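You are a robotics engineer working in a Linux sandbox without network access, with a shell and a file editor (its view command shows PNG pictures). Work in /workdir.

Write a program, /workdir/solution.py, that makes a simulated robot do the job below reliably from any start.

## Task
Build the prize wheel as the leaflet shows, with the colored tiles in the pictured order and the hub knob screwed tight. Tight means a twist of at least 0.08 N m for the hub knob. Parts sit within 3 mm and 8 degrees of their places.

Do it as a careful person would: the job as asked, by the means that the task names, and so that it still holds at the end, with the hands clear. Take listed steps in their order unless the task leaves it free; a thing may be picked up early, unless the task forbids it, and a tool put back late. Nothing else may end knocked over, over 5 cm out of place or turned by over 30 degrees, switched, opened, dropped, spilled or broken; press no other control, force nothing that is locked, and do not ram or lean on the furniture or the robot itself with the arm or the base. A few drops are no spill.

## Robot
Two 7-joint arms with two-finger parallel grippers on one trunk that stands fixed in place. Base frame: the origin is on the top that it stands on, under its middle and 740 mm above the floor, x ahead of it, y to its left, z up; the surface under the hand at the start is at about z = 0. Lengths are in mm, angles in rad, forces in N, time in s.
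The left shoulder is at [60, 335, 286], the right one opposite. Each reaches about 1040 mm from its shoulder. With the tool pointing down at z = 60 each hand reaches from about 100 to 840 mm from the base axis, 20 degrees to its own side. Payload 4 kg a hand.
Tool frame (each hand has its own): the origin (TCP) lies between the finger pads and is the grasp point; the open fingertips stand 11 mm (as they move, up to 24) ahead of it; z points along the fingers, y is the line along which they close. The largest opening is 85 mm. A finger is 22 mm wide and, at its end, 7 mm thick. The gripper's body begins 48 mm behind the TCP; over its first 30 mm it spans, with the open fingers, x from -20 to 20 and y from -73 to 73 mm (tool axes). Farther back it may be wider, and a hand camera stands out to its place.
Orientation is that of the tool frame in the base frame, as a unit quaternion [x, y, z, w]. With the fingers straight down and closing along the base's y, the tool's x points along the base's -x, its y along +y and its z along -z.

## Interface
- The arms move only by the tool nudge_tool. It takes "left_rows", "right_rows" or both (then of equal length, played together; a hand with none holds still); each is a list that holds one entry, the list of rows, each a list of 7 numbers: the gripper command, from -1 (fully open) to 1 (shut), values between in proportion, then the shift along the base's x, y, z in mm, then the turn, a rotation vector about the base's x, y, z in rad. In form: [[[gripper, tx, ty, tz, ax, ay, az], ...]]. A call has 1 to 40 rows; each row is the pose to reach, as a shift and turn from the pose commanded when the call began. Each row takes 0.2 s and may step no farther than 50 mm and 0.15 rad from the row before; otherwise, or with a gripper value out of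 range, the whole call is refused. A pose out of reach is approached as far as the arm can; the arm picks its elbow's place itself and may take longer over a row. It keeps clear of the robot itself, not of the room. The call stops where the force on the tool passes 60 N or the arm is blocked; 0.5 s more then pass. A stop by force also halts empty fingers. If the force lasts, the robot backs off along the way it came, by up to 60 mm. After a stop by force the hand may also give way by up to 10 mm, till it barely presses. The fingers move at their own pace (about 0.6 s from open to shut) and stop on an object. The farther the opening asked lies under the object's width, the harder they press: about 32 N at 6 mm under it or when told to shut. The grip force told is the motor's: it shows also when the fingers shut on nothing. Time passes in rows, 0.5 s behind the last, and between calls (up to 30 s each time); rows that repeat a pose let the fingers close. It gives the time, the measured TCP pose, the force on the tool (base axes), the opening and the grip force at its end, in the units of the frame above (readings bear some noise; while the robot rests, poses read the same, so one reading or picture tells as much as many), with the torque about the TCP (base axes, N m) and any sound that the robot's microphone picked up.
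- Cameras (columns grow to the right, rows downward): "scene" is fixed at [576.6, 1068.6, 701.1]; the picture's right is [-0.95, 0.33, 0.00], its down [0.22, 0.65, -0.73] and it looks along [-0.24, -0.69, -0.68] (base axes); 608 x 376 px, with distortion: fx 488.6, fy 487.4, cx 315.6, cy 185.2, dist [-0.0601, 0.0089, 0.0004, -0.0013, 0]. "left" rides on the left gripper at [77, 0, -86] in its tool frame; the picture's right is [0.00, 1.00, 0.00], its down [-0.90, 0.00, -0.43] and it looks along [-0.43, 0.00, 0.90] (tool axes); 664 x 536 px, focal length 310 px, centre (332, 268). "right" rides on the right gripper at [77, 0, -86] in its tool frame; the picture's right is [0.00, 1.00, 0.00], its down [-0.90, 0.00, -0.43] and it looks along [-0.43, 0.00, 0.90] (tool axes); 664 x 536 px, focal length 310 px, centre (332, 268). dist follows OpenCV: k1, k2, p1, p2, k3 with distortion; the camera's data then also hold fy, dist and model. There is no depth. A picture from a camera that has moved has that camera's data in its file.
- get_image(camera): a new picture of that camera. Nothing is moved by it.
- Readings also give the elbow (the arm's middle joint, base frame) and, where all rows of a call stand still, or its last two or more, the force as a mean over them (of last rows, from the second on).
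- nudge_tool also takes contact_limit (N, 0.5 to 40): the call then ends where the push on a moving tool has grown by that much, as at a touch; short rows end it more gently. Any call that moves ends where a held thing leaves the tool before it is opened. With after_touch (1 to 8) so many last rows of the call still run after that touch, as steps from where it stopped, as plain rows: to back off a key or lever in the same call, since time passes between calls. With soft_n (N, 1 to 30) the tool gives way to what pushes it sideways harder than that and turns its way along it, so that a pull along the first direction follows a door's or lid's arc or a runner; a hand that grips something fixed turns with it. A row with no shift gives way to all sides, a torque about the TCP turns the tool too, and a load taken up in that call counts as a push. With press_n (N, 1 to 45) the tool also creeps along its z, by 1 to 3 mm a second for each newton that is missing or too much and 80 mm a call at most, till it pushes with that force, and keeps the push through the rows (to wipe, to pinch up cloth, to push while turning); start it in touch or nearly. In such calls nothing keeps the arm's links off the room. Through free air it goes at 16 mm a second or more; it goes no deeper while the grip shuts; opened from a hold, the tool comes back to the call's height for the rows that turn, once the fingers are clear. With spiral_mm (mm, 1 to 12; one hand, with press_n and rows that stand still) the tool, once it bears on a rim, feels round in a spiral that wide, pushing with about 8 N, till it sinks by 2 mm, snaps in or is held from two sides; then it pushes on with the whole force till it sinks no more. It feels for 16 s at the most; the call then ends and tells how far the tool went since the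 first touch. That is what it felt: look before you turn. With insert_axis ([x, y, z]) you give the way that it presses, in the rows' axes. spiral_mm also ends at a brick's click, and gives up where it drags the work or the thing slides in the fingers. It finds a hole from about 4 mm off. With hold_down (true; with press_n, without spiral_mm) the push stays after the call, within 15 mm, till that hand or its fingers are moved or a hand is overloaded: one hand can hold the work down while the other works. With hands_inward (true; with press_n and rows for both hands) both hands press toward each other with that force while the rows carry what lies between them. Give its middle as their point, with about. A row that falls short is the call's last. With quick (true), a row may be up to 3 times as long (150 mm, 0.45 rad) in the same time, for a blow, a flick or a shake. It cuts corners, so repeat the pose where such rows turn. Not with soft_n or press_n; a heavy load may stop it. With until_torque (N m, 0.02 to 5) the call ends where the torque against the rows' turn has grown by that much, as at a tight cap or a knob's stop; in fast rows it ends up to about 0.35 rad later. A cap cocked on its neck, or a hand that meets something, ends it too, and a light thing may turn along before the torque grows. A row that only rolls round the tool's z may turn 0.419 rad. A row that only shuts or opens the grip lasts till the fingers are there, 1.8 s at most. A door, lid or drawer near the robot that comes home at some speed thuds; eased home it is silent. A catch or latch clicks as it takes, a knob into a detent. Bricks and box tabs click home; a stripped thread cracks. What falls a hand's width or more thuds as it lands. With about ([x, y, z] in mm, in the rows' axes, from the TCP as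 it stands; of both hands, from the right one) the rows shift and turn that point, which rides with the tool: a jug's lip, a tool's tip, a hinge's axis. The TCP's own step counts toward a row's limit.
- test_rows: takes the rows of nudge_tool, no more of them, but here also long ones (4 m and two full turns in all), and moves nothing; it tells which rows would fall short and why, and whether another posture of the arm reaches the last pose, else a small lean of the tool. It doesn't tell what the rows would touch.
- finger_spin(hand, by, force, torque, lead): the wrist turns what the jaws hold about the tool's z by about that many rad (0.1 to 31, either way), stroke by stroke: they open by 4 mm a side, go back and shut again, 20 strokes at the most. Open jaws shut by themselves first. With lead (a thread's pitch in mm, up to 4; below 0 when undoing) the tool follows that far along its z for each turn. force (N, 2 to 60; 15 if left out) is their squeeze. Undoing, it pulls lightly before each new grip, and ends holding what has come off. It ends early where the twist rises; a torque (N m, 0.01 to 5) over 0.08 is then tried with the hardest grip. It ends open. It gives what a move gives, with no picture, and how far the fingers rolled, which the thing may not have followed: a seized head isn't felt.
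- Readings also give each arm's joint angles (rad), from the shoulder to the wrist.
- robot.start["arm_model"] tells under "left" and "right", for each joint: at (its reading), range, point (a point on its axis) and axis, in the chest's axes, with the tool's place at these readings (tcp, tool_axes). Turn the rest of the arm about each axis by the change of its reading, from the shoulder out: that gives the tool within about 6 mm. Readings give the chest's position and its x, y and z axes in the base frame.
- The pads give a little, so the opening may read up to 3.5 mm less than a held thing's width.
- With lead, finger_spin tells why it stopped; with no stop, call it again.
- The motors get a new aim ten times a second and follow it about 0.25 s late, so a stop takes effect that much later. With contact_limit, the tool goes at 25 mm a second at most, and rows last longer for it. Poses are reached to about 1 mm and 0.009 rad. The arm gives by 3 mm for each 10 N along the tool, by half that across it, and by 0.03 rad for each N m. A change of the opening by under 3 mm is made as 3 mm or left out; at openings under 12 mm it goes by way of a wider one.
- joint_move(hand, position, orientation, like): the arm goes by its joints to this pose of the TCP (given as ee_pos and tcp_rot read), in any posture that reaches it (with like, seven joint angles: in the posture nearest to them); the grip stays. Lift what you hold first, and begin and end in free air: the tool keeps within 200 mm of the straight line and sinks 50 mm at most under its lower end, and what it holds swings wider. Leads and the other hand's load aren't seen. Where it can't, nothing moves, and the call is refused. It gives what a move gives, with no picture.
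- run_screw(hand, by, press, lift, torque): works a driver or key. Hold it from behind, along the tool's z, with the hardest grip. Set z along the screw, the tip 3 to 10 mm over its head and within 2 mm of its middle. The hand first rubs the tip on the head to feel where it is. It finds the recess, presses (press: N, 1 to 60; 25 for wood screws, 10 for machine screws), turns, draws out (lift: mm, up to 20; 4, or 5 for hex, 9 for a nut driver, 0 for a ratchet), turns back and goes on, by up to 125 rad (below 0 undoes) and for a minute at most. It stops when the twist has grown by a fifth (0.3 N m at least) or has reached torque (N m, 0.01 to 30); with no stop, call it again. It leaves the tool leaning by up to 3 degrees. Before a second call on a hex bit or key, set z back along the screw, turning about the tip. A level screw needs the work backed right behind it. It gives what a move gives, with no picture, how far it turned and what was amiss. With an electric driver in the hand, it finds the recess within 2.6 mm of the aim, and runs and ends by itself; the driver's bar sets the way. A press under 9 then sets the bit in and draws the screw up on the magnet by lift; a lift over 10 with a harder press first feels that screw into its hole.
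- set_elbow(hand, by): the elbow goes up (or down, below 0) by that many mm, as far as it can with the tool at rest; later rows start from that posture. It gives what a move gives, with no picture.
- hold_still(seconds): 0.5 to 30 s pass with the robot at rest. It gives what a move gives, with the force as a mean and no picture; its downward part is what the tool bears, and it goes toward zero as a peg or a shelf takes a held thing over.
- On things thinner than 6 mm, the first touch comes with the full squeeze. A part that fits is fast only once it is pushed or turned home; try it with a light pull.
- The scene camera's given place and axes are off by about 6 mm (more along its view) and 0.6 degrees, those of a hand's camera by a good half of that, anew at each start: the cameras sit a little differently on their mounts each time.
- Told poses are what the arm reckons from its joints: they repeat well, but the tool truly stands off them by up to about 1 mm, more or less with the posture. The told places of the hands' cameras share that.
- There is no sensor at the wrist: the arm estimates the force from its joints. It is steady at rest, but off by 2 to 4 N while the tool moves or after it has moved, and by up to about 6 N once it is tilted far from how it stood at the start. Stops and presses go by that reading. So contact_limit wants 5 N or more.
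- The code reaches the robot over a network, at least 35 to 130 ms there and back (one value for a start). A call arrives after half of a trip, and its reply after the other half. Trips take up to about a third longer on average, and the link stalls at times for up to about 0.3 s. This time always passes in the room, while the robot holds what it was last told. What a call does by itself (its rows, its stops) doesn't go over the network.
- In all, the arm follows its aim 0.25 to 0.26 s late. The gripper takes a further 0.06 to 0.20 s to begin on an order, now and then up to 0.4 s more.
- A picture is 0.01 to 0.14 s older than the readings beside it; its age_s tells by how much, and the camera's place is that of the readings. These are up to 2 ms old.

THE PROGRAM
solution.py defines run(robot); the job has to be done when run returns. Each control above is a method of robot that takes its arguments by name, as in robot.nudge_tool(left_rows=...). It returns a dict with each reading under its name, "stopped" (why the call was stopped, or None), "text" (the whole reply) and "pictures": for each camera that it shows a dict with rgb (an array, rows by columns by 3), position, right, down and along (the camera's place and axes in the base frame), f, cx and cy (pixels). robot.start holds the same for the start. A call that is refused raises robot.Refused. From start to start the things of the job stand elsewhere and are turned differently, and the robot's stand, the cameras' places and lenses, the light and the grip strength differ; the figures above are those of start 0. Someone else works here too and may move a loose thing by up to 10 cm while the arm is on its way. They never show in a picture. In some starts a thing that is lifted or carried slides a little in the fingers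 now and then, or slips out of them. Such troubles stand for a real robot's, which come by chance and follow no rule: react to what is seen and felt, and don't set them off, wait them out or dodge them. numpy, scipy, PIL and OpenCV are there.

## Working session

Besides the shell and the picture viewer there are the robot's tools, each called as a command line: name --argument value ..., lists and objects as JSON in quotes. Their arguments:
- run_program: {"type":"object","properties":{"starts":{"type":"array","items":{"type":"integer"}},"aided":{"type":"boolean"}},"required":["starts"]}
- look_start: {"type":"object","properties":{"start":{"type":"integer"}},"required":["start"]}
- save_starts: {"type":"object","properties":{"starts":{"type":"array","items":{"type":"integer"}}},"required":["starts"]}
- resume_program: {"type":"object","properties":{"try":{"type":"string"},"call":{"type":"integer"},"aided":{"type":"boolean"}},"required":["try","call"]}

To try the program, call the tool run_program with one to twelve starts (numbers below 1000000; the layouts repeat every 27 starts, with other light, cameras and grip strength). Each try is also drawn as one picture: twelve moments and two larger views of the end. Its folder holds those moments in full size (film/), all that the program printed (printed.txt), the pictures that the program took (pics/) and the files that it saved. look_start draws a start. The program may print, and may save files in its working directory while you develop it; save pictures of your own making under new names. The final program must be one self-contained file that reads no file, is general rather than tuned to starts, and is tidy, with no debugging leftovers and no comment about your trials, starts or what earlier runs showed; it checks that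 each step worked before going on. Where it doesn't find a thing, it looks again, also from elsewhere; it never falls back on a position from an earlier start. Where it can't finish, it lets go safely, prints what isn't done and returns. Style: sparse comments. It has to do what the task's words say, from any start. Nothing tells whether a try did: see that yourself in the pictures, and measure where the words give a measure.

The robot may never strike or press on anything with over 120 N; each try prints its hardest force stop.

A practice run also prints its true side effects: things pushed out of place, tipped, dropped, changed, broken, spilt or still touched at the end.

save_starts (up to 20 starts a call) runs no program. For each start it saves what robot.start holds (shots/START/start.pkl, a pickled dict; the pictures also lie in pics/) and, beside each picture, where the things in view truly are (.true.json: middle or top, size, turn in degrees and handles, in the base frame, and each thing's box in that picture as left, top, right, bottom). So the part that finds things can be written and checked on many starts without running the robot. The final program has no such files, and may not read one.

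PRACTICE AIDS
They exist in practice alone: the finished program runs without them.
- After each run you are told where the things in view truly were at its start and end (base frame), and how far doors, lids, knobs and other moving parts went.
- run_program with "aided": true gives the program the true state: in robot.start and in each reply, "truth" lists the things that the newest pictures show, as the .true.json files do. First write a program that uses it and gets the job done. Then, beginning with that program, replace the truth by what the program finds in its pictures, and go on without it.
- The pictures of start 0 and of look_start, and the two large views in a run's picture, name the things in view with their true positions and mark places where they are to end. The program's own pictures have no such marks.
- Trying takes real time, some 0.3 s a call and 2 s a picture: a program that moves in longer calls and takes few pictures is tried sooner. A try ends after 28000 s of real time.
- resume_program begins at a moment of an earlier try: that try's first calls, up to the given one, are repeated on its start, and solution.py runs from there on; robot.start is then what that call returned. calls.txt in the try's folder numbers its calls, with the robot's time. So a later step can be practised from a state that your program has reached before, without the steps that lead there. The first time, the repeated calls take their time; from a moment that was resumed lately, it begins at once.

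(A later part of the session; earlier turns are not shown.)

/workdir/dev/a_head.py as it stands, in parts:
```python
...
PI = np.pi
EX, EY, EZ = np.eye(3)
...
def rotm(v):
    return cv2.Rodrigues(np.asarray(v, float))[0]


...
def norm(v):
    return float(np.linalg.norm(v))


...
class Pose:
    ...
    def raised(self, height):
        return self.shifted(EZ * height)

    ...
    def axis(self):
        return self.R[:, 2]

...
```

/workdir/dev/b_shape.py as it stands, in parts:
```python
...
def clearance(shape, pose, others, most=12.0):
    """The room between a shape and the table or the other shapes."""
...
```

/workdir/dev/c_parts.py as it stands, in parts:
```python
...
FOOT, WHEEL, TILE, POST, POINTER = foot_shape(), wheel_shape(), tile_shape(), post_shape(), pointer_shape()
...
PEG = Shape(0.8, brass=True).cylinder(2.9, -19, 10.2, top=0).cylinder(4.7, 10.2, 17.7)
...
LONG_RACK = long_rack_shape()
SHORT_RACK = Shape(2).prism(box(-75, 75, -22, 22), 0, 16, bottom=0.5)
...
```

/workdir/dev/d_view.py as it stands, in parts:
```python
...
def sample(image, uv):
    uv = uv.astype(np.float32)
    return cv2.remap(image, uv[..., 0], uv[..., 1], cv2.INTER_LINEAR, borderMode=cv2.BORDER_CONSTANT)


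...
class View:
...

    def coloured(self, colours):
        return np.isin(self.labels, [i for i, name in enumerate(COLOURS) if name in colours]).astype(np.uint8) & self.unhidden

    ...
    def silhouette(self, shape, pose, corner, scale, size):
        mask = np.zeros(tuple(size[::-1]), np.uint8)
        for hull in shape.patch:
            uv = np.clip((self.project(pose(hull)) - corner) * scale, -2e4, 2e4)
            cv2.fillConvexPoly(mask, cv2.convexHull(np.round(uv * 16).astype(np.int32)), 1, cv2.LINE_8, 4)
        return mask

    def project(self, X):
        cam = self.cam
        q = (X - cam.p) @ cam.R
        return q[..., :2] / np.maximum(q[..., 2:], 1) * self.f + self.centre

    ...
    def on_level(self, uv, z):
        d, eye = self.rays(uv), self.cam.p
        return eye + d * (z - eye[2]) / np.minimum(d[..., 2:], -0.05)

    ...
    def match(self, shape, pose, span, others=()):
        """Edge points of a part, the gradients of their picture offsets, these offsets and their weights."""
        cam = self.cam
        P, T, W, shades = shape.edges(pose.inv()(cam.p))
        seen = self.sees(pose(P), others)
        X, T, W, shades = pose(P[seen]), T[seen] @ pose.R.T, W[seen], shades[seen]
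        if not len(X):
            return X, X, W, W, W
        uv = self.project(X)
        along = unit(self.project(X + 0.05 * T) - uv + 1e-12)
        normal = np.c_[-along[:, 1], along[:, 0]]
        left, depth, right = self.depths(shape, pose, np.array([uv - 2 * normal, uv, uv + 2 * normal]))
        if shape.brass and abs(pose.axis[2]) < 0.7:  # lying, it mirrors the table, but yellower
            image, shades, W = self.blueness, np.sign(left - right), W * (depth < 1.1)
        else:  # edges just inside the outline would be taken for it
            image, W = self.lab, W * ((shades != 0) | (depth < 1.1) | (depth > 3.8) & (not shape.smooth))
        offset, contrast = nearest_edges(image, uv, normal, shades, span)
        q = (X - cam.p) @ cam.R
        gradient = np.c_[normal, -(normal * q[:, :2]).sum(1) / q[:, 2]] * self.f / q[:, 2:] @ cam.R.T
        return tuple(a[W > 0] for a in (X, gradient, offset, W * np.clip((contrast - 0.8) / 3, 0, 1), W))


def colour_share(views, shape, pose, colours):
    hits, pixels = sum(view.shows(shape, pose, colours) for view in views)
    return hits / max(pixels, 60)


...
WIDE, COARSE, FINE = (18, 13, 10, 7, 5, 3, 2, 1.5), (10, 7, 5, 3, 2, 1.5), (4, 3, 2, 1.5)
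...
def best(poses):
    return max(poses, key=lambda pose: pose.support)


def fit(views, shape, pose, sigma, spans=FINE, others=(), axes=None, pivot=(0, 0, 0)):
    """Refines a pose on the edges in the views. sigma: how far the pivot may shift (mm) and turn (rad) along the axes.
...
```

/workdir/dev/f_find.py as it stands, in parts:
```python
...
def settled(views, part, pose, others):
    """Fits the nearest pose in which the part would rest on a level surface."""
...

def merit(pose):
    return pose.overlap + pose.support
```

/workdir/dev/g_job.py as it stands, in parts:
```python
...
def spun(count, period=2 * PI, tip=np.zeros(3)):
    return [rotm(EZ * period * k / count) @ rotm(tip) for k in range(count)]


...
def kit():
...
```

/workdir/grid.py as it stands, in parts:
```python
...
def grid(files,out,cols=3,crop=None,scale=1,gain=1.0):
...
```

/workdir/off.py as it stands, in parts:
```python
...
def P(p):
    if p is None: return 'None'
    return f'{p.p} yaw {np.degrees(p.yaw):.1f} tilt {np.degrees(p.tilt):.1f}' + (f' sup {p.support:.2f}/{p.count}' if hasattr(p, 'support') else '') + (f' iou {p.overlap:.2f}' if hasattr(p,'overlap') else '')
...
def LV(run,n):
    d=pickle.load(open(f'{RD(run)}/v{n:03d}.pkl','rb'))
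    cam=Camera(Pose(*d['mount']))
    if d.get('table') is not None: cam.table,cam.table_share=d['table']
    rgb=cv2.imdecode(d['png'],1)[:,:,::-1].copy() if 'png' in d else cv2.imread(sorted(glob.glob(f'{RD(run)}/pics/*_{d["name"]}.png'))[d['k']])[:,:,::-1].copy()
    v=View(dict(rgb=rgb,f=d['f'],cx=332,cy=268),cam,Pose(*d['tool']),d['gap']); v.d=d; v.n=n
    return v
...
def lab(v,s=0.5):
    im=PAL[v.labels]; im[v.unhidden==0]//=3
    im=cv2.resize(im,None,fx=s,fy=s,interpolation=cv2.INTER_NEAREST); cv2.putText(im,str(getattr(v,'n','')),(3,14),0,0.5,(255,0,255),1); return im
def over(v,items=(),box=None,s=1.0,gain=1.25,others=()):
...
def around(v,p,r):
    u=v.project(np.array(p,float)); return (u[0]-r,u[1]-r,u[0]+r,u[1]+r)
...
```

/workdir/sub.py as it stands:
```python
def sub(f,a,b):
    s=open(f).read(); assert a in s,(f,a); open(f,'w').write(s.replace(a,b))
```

View /workdir/runs/039_start87/film.png

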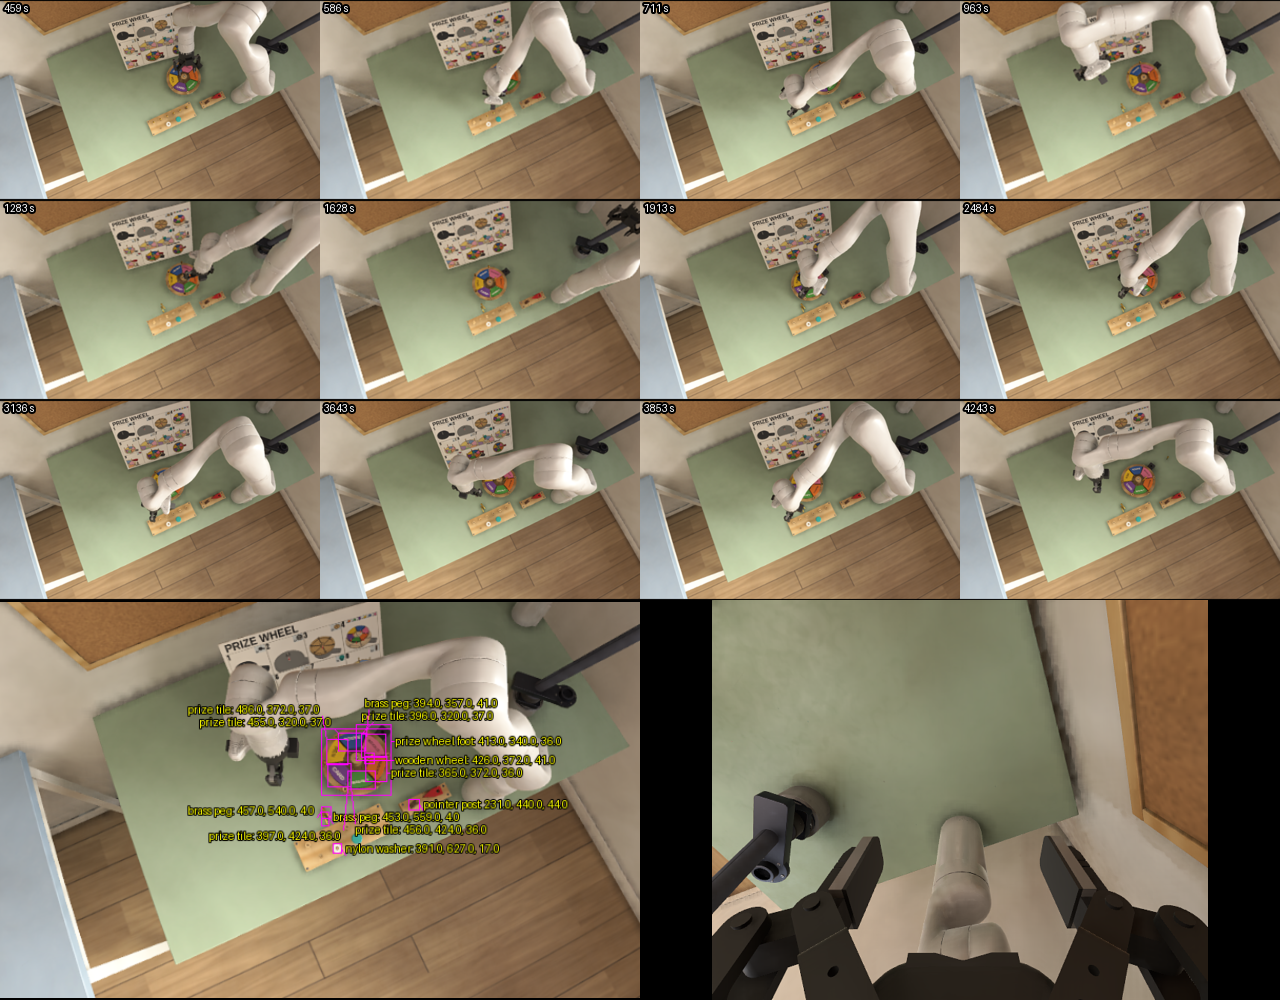

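```bash
cd /workdir; python3 - <<'E'
from off import *
ims=[]
for n in (4,5,61,62,63,65,101,103):
    v=LV('039',n); ims.append(over(v,s=0.6,box=(0,0,664,400))); ims.append(lab(v,0.6)[:240])
cv2.imwrite('v/a.png',np.vstack([np.hstack(ims[i:i+4]) for i in range(0,16,4)]))
E
```

```text
(no output)
```

View /workdir/v/a.png

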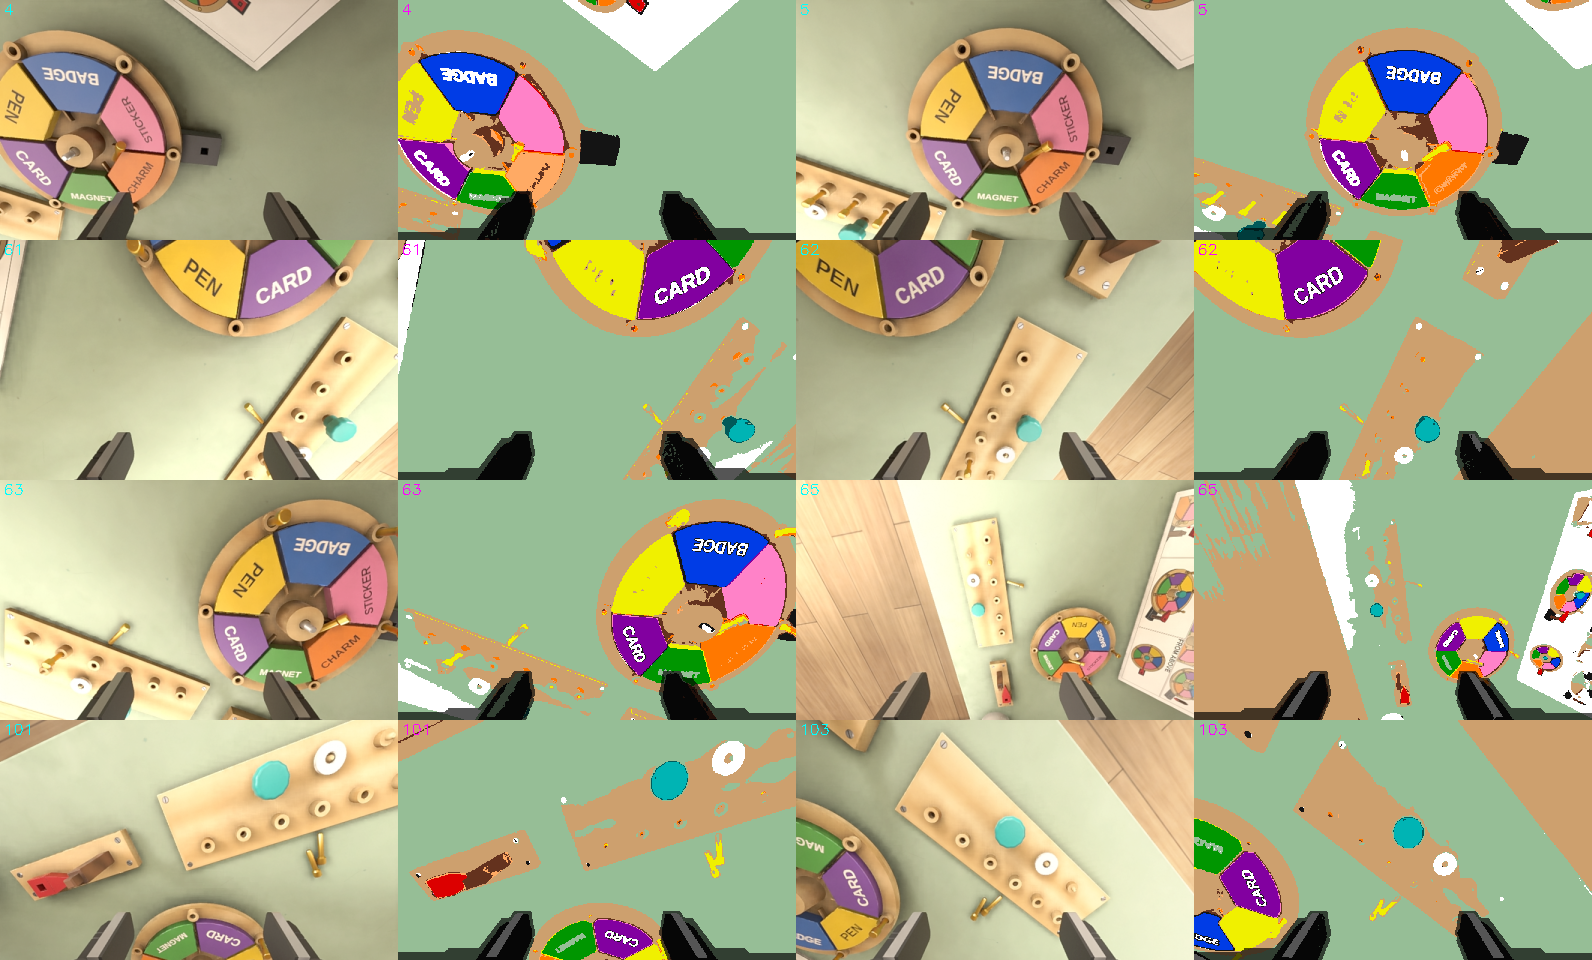

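```bash
cd /workdir; python3 - <<'E'
from sub import sub
sub('dev/f_find.py','''def merit(pose):''','''def streaks(views, part, others=()):
    """Poses at which a thin part may lie: its colour shows along a short line, and not beside that."""
    masks = [cv2.blur(view.coloured(part.colours[0]).astype(np.float32), (3, 3)) for view in views]
    thin = cv2.morphologyEx(masks[0], cv2.MORPH_TOPHAT, np.ones((25, 25))) > 0.5
    seeds = 2 * np.argwhere(thin[::2, ::2])[:6000, ::-1]
    probe = np.array([(x, y, 0) for y in (0, -8, 8) for x in range(-16, 17, 4)])
    lines, found = [], []
    for level, R in product((4, 12, 40, 47) if len(seeds) else (), spun(16, PI)):
        middles = views[0].on_level(seeds, level)
        shares = [sample(mask, view.project(middles[:, None] + probe @ R.T)).reshape(-1, 3, 9).mean(2)
                  for view, mask in zip(views, masks)]
        scores = np.min([share[:, 0] - share[:, 1:].max(1) / 2 for share in shares], 0)
        lines += [(score, Pose(p, R)) for score, p in zip(scores[scores > 0.3], middles[scores > 0.3])]
    lines.sort(key=lambda line: -line[0])
    sigma = [4, 4, 3, 0.1, 0.1, 0.1] if len(views) > 1 else [4, 4, 0.1, 0, 0, 0.1]
    while lines and len(found) < 8:
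        line = lines[0][1]
        lines = [(score, other) for score, other in lines if norm(other.p - line.p) > 14]
        starts = [line * Pose((x, 0, 0), rotm(EZ * a) @ rotm(EY * part.tilts[-1])) for x in (-6, 0, 6) for a in (0, PI)]
        pose = best(fit(views, part.shape, start, sigma, COARSE[2:], others) for start in starts)
        calm = settled(views, part, pose, others)
        pose = calm if calm.support > pose.support - 0.1 else pose
        pose.overlap, pose.on_table = colour_share(views, part.shape, pose, part.colours[0]), pose.p[2] < 6
        found.append(pose)
    return sorted(found, key=merit, reverse=True)


def merit(pose):''')
E
cat > t5.py <<'E'
from off import *
import time
SH={'foot':FOOT,'wheel':WHEEL,'rack':LONG_RACK,'stand':SHORT_RACK}
peg=kit()[4][0]
ims=[]
for run,ns in (('039',(4,5)),('039',(6,7)),('039',(22,23)),('039',(24,25)),('039',(61,62)),('039',(63,64)),('039',(101,102)),('039',(103,104)),('034_start92',(115,116)),('039',(65,))):
    vs=[LV(run,n) for n in ns]; t=time.time()
    others=[(SH[n],Pose(p,R)) for n,p,R in vs[0].d['things'] if n in('rack','stand')]
    f=streaks(vs,peg,others); print(ns,'t %.1f'%(time.time()-t))
    for p in f[:4]: print('    ',P(p))
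    if f: ims+= [over(v,[(PEG,f[0])],around(v,f[0].p,45),2.2) for v in (vs*2)[:2]]
grid(ims,'v/a.png',8)
E
python3 t5.py
```

```text
(4, 5) t 1.4
     [436.03 401.38  46.7 ] yaw 69.5 tilt 86.5 sup 0.24/235 iou 0.96
     [460.36 394.05  41.61] yaw -58.2 tilt 86.5 sup 0.20/209 iou 0.93
     [376.88 324.87  42.04] yaw -56.4 tilt 86.5 sup 0.34/275 iou 0.75
     [469.84 371.62  42.45] yaw 103.2 tilt 86.5 sup 0.11/257 iou 0.96
(6, 7) t 2.0
     [331.16 325.32  49.34] yaw -55.4 tilt 78.2 sup 0.34/286 iou 0.93
     [344.   287.57  11.91] yaw -58.8 tilt 86.5 sup 0.23/292 iou 0.95
     [327.36 326.1   45.36] yaw -65.5 tilt 86.5 sup 0.27/280 iou 0.91
     [351.22 290.04  40.16] yaw -56.5 tilt 86.5 sup 0.23/284 iou 0.90
(22, 23) t 1.9
     [324.28 323.82  40.28] yaw -76.5 tilt 86.5 sup 0.30/262 iou 0.90
     [452.34 407.59  47.84] yaw -58.8 tilt 86.5 sup 0.21/276 iou 0.94
     [370.19 360.06  38.78] yaw -114.0 tilt 86.5 sup 0.46/283 iou 0.65
     [366.15 351.58  38.52] yaw -112.1 tilt 86.5 sup 0.39/281 iou 0.71
(24, 25) t 1.6
     [354.9  288.45  45.16] yaw 117.1 tilt 86.5 sup 0.33/205 iou 0.99
     [331.98 264.63  13.05] yaw -76.5 tilt 86.5 sup 0.22/254 iou 0.99
     [361.63 316.1   48.54] yaw -169.0 tilt 86.5 sup 0.21/278 iou 0.98
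     [366.61 286.55  41.33] yaw -131.6 tilt 86.5 sup 0.33/206 iou 0.80
(61, 62) t 1.5
     [460.75 374.17  37.91] yaw 38.8 tilt 86.5 sup 0.20/260 iou 0.98
     [459.2  403.01  18.88] yaw 131.8 tilt 86.5 sup 0.21/286 iou 0.92
     [464.17 366.97   4.04] yaw -2.8 tilt 86.5 sup 0.15/293 iou 0.96
     [446.26 394.64  10.09] yaw 48.0 tilt 86.5 sup 0.18/286 iou 0.90
(63, 64) t 1.5
     [434.78 390.36   4.09] yaw 138.6 tilt 86.5 sup 0.32/287 iou 0.93
     [477.06 372.4   35.24] yaw -66.6 tilt 86.5 sup 0.29/203 iou 0.88
     [439.81 392.75  39.95] yaw -0.6 tilt 86.5 sup 0.14/276 iou 0.99
     [450.92 410.54  34.93] yaw 133.5 tilt 86.5 sup 0.28/281 iou 0.84
(101, 102) t 1.3
     [436.09 419.39  44.24] yaw 68.6 tilt 86.5 sup 0.43/254 iou 0.86
     [457.49 541.34   4.05] yaw -24.8 tilt 86.5 sup 0.68/280 iou 0.61
     [453.23 558.8    3.98] yaw -57.6 tilt 86.5 sup 0.68/283 iou 0.56
     [449.09 417.75  43.14] yaw -64.1 tilt 86.5 sup 0.29/261 iou 0.96
(103, 104) t 1.3
     [464.19 408.63  26.84] yaw -51.9 tilt 86.5 sup 0.42/275 iou 0.94
     [489.47 374.15   7.72] yaw -70.4 tilt 86.5 sup 0.27/279 iou 0.99
     [458.54 413.86  29.44] yaw -42.4 tilt 86.5 sup 0.36/275 iou 0.84
     [473.46 399.19   4.02] yaw -53.7 tilt 86.5 sup 0.32/278 iou 0.86
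(115, 116) t 1.3
     [327.54 351.83  43.25] yaw -78.1 tilt 86.5 sup 0.19/270 iou 1.00
     [325.52 338.09  41.21] yaw 113.1 tilt 86.5 sup 0.25/254 iou 0.92
     [332.94 320.62  37.91] yaw 111.0 tilt 86.5 sup 0.32/211 iou 0.81
     [481.7  400.18  10.37] yaw 107.9 tilt 86.5 sup 0.14/257 iou 0.90
(65,) t 1.2
     [336.13 342.02  47.  ] yaw 3.6 tilt 86.5 sup 0.47/142 iou 0.92
     [370.76 296.35  47.  ] yaw -117.3 tilt 86.5 sup 0.52/130 iou 0.81
     [362.8  266.28  12.  ] yaw -117.6 tilt 86.5 sup 0.49/142 iou 0.79
     [364.74 278.6   40.  ] yaw 71.4 tilt 86.5 sup 0.51/118 iou 0.72
```

View /workdir/v/a.png

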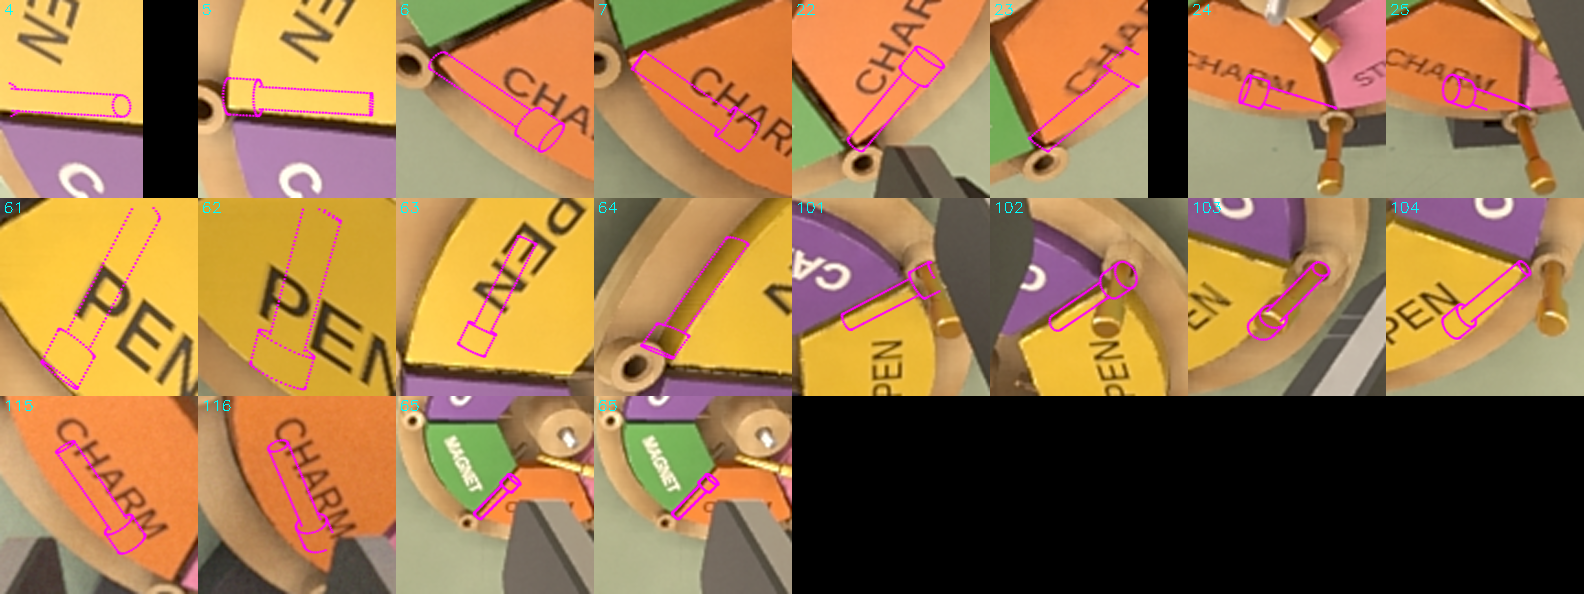

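```bash
cd /workdir; python3 - <<'E'
from sub import sub
f='dev/f_find.py'
sub(f,'''def streaks(''','''def specks(view, colour):
    """Where a colour shows, apart from its broad patches."""
    mask = view.coloured([colour])
    closed = cv2.morphologyEx(view.coloured([colour, f"pale {colour}"]), cv2.MORPH_CLOSE, np.ones((7, 7)))
    return mask > cv2.dilate(cv2.erode(closed, np.ones((19, 19))), np.ones((35, 35)))


def streaks(''')
sub(f,'''    masks = [cv2.blur(view.coloured(part.colours[0]).astype(np.float32), (3, 3)) for view in views]
    thin = cv2.morphologyEx(masks[0], cv2.MORPH_TOPHAT, np.ones((25, 25))) > 0.5
    seeds = 2 * np.argwhere(thin[::2, ::2])[:6000, ::-1]
''','''    masks = [cv2.blur(np.float32(sum(specks(view, colour) for colour in part.colours[0])), (3, 3)) for view in views]
    seeds = 2 * np.argwhere(masks[0][::2, ::2] > 0.3)[:6000, ::-1]
''')
sub(f,"share[:, 1:].max(1) / 2 for","share[:, 1:].mean(1) for")
sub(f,"scores > 0.3], middles[scores > 0.3]","scores > 0.2], middles[scores > 0.2]")
sub(f,"    return sorted(found, key=merit, reverse=True)\n\n\ndef merit","    return sorted(found, key=lambda pose: -pose.support)\n\n\ndef merit")
E
sed -i 's/for p in f\[:4\]/for p in f[:3]/' t5.py; python3 t5.py
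```

```text
(4, 5) t 1.3
     [370.93 353.22  44.34] yaw -112.5 tilt 86.5 sup 0.43/279 iou 0.67
     [372.69 352.9   47.24] yaw -130.6 tilt 86.5 sup 0.41/279 iou 0.66
     [375.7  369.29  39.5 ] yaw 62.9 tilt 86.5 sup 0.40/292 iou 0.47
(6, 7) t 1.2
     [375.17 328.5   42.22] yaw 128.5 tilt 86.5 sup 0.40/280 iou 0.72
     [382.05 316.96  43.2 ] yaw 112.7 tilt 86.5 sup 0.35/291 iou 0.79
     [513.92 209.37  42.35] yaw -112.0 tilt 86.5 sup 0.31/125 iou 0.35
(22, 23) t 1.3
     [370.24 360.07  38.86] yaw -113.6 tilt 86.5 sup 0.47/283 iou 0.65
     [369.52 354.09  41.93] yaw -124.9 tilt 86.5 sup 0.42/280 iou 0.73
     [376.39 363.45  45.65] yaw 68.5 tilt 86.5 sup 0.39/289 iou 0.57
(24, 25) t 1.2
     [378.76 324.37  42.92] yaw 114.5 tilt 86.5 sup 0.46/252 iou 0.46
     [425.16 446.17   4.05] yaw 100.2 tilt 86.5 sup 0.41/282 iou 0.49
     [323.79 342.35  39.57] yaw -172.2 tilt 86.5 sup 0.41/205 iou 0.36
(61, 62) t 1.1
     [437.73 548.21   4.12] yaw -67.2 tilt 86.5 sup 0.81/275 iou 0.24
     [437.72 548.22   4.12] yaw -55.4 tilt 86.5 sup 0.80/276 iou 0.25
     [429.63 567.45   4.12] yaw 112.1 tilt 88.6 sup 0.63/155 iou 0.17
(63, 64) t 1.4
     [437.11 548.4    4.18] yaw -56.1 tilt 86.5 sup 0.72/276 iou 0.39
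     [437.11 548.39   4.18] yaw -67.3 tilt 86.5 sup 0.70/277 iou 0.39
     [425.38 575.04   4.09] yaw 123.3 tilt 86.5 sup 0.63/100 iou 0.23
(101, 102) t 1.1
     [453.23 558.8    3.98] yaw -44.1 tilt 86.5 sup 0.69/283 iou 0.56
     [453.23 558.8    3.98] yaw -57.6 tilt 86.5 sup 0.69/283 iou 0.56
     [457.49 541.34   4.05] yaw -26.9 tilt 86.5 sup 0.69/280 iou 0.60
(103, 104) t 0.6
     [457.47 541.14   4.03] yaw -29.0 tilt 86.5 sup 0.63/207 iou 0.50
     [448.96 546.59   4.06] yaw 147.7 tilt 86.5 sup 0.39/245 iou 0.33
     [460.59 550.49  13.12] yaw -133.9 tilt 86.5 sup 0.22/208 iou 0.42
(115, 116) t 1.2
     [331.29 391.11  38.71] yaw 162.8 tilt 86.5 sup 0.32/279 iou 0.37
     [323.73 396.52  47.55] yaw 166.9 tilt 86.5 sup 0.32/280 iou 0.29
     [339.77 375.32   7.71] yaw -11.4 tilt 86.5 sup 0.32/281 iou 0.44
(65,) t 0.9
     [452.08 219.65   4.07] yaw -89.5 tilt 86.5 sup 0.66/143 iou 0.40
     [493.45 344.94  40.  ] yaw 94.2 tilt 86.5 sup 0.57/139 iou 0.48
     [494.19 328.02   4.07] yaw -80.2 tilt 86.5 sup 0.52/143 iou 0.57
```

View /workdir/v/a.png

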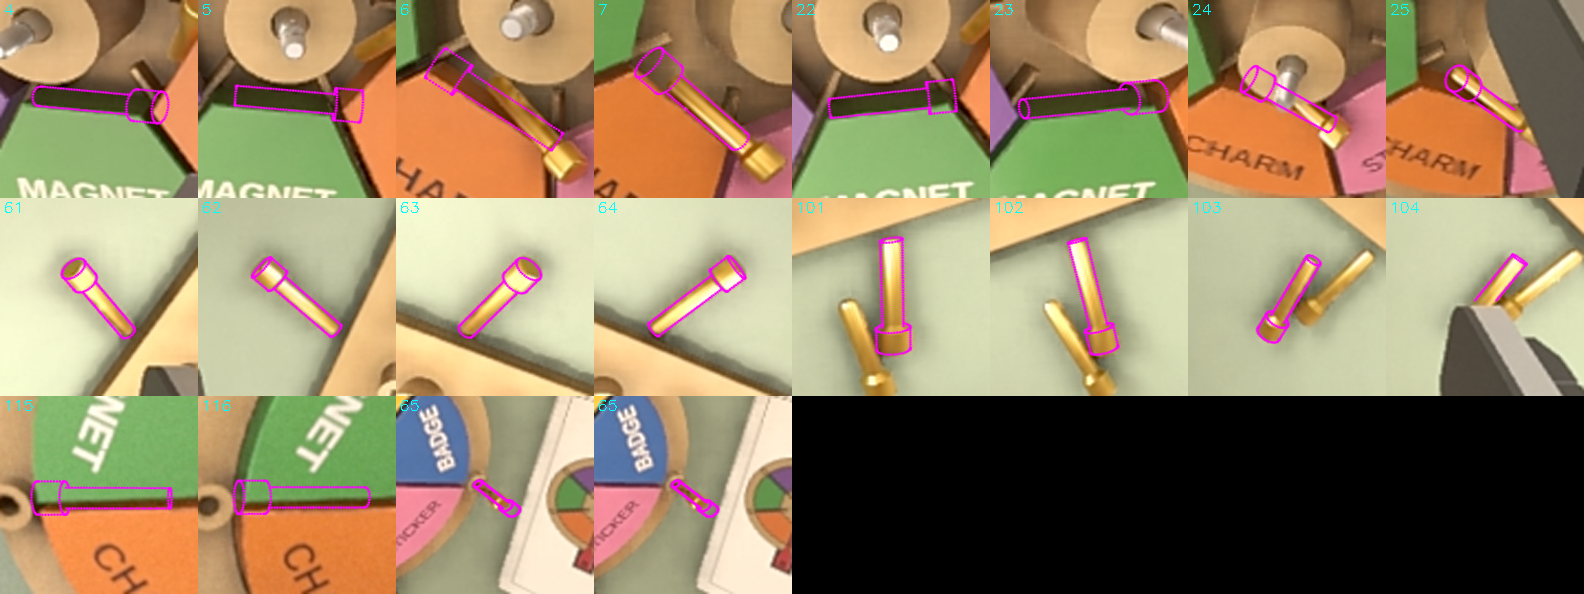

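```bash
cd /workdir; python3 - <<'E'
from sub import sub
f='dev/d_view.py'
sub(f,"if shape.brass and abs(pose.axis[2]) < 0.7:  # lying, it mirrors the table, but yellower","if shape.brass and pose.p[2] < 10:  # lying, it mirrors the table, but yellower")
sub(f,'''    def coloured(self, colours):''','''    def ignore(self, shape, pose):
        mask = self.silhouette(shape, pose, np.zeros(2), 1, self.size)
        self.unhidden = self.unhidden & (1 - cv2.dilate(mask, np.ones((7, 7))))

    def coloured(self, colours):''')
f='dev/f_find.py'
sub(f,'''        starts = [line * Pose((x, 0, 0), rotm(EZ * a) @ rotm(EY * part.tilts[-1])) for x in (-6, 0, 6) for a in (0, PI)]
''','''        tilts = [part.tilts[-1]] if len(views) == 1 or line.p[2] < 6 else [PI / 2, 1.2, 1.9]
        starts = [line * Pose((x, 0, 0), R) for x in (-6, 0, 6) for tilt in tilts for R in spun(2, tip=EY * tilt)]
''')
sub(f,'''        pose.overlap, pose.on_table = colour_share(views, part.shape, pose, part.colours[0]), pose.p[2] < 6
        found.append(pose)
    return sorted(found, key=lambda pose: -pose.support)
''','''        found.append(pose)
    return sorted(found, key=lambda pose: -pose.support)
''')
E
cat > t5.py <<'E'
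from off import *
import time
SH={'foot':FOOT,'wheel':WHEEL,'rack':LONG_RACK,'stand':SHORT_RACK}
peg=kit()[4][0]
ims=[]
for run,ns in (('039',(4,5)),('039',(6,7)),('039',(22,23)),('039',(24,25)),('039',(61,62)),('039',(70,71)),('039',(831,832)),('039',(103,104)),('034_start92',(115,116)),('039',(65,)),('039',(8,)),('039',(64,))):
    vs=[LV(run,n) for n in ns]; t=time.time()
    th=vs[0].d['things']
    others=[(SH.get(n,TILE),Pose(p,R)) for n,p,R in th if n in SH or 'tile' in n]
    for n,p,R in th:
        if n=='peg' and p[2]>25 and R[2,2]>0.9:
            for v in vs: v.ignore(PEG,Pose(p,R))
    f=streaks(vs,peg,others); print(ns,'t %.1f'%(time.time()-t))
    for p in f[:3]: print('    ',P(p),'%.1f'%clearance(PEG,p.raised(2.5),others))
    if f: ims+= [over(v,[(PEG,f[0])],around(v,f[0].p,45),2.2) for v in (vs*2)[:2]]
grid(ims,'v/a.png',8)
E
python3 t5.py
```

```text
(4, 5) t 3.6
     [378.94 314.22  33.67] yaw -69.3 tilt 86.5 sup 0.77/95 -6.4
     [380.77 318.75  40.43] yaw -65.9 tilt 58.2 sup 0.74/239 0.1
     [369.16 354.89  40.62] yaw 69.9 tilt 102.6 sup 0.69/191 -2.7
(6, 7) t 4.7
     [381.88 318.67  42.36] yaw -66.8 tilt 62.1 sup 0.68/295 1.2
     [345.62 342.34  37.85] yaw 2.0 tilt 86.5 sup 0.61/86 -3.4
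     [354.69 342.88  36.83] yaw -178.1 tilt 86.5 sup 0.57/120 -4.0
(22, 23) t 3.2
     [382.89 314.67  39.85] yaw 101.2 tilt 109.8 sup 0.76/114 -6.1
     [362.78 348.52  36.22] yaw 56.3 tilt 108.3 sup 0.67/108 -6.4
     [367.83 356.93  37.98] yaw 70.4 tilt 102.6 sup 0.67/166 -5.2
(24, 25) t 3.7
     [380.33 307.88  34.81] yaw -50.8 tilt 86.5 sup 0.94/36 -6.4
     [342.77 345.36  34.15] yaw -174.8 tilt 86.5 sup 0.90/30 -5.7
     [328.53 340.64  36.73] yaw 10.9 tilt 103.9 sup 0.86/53 -3.3
(61, 62) t 2.3
     [437.73 548.21   4.12] yaw -68.3 tilt 86.5 sup 0.80/275 2.5
     [437.72 548.22   4.12] yaw -55.4 tilt 86.5 sup 0.80/276 2.5
     [429.63 567.45   4.12] yaw 112.1 tilt 88.6 sup 0.63/155 -4.0
(70, 71) t 3.6
     [342.89 343.51  39.95] yaw -178.1 tilt 93.0 sup 0.68/87 -3.1
     [325.51 342.18  38.18] yaw 5.9 tilt 86.5 sup 0.65/64 -3.3
     [384.48 313.26  46.  ] yaw -67.2 tilt 66.4 sup 0.53/282 1.7
(831, 832) t 4.2
     [392.98 356.86  41.79] yaw -122.8 tilt 58.8 sup 0.77/276 -0.2
     [407.74 431.72  42.14] yaw -22.4 tilt 106.2 sup 0.55/140 -6.5
     [410.5  403.85  38.76] yaw 35.3 tilt 86.5 sup 0.50/174 -4.5
(103, 104) t 1.8
     [457.47 541.14   4.03] yaw -29.0 tilt 86.5 sup 0.63/207 2.5
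     [448.96 546.59   4.06] yaw 147.7 tilt 86.5 sup 0.39/245 2.5
     [467.32 556.97  11.61] yaw 44.3 tilt 105.5 sup 0.34/208 4.8
(115, 116) t 3.2
     [315.28 383.6   12.5 ] yaw 165.1 tilt 86.5 sup 0.95/21 -1.7
     [341.01 391.53  40.48] yaw -11.2 tilt 89.3 sup 0.70/155 -2.7
     [330.62 387.25  38.77] yaw 170.6 tilt 101.9 sup 0.68/125 -6.4
(65,) t 1.0
     [467.96 156.02   4.07] yaw 87.9 tilt 86.5 sup 0.52/136 2.5
     [510.31 198.89  47.  ] yaw -99.2 tilt 86.5 sup 0.51/142 12.0
     [468.99 157.41  12.  ] yaw 83.1 tilt 86.5 sup 0.51/134 10.4
(8,) t 0.9
     [376.06 326.68  40.  ] yaw 114.6 tilt 86.5 sup 0.73/126 -1.6
     [382.69 316.81  47.  ] yaw 113.0 tilt 86.5 sup 0.59/158 3.0
     [469.6  189.77  40.  ] yaw -106.7 tilt 86.5 sup 0.46/144 12.0
(64,) t 0.8
     [437.05 548.08   4.08] yaw -68.2 tilt 86.5 sup 0.61/140 2.5
     [456.51 549.88  47.  ] yaw -67.2 tilt 86.5 sup 0.50/141 12.0
     [453.4  549.54  40.  ] yaw -68.1 tilt 86.5 sup 0.49/141 12.0
```

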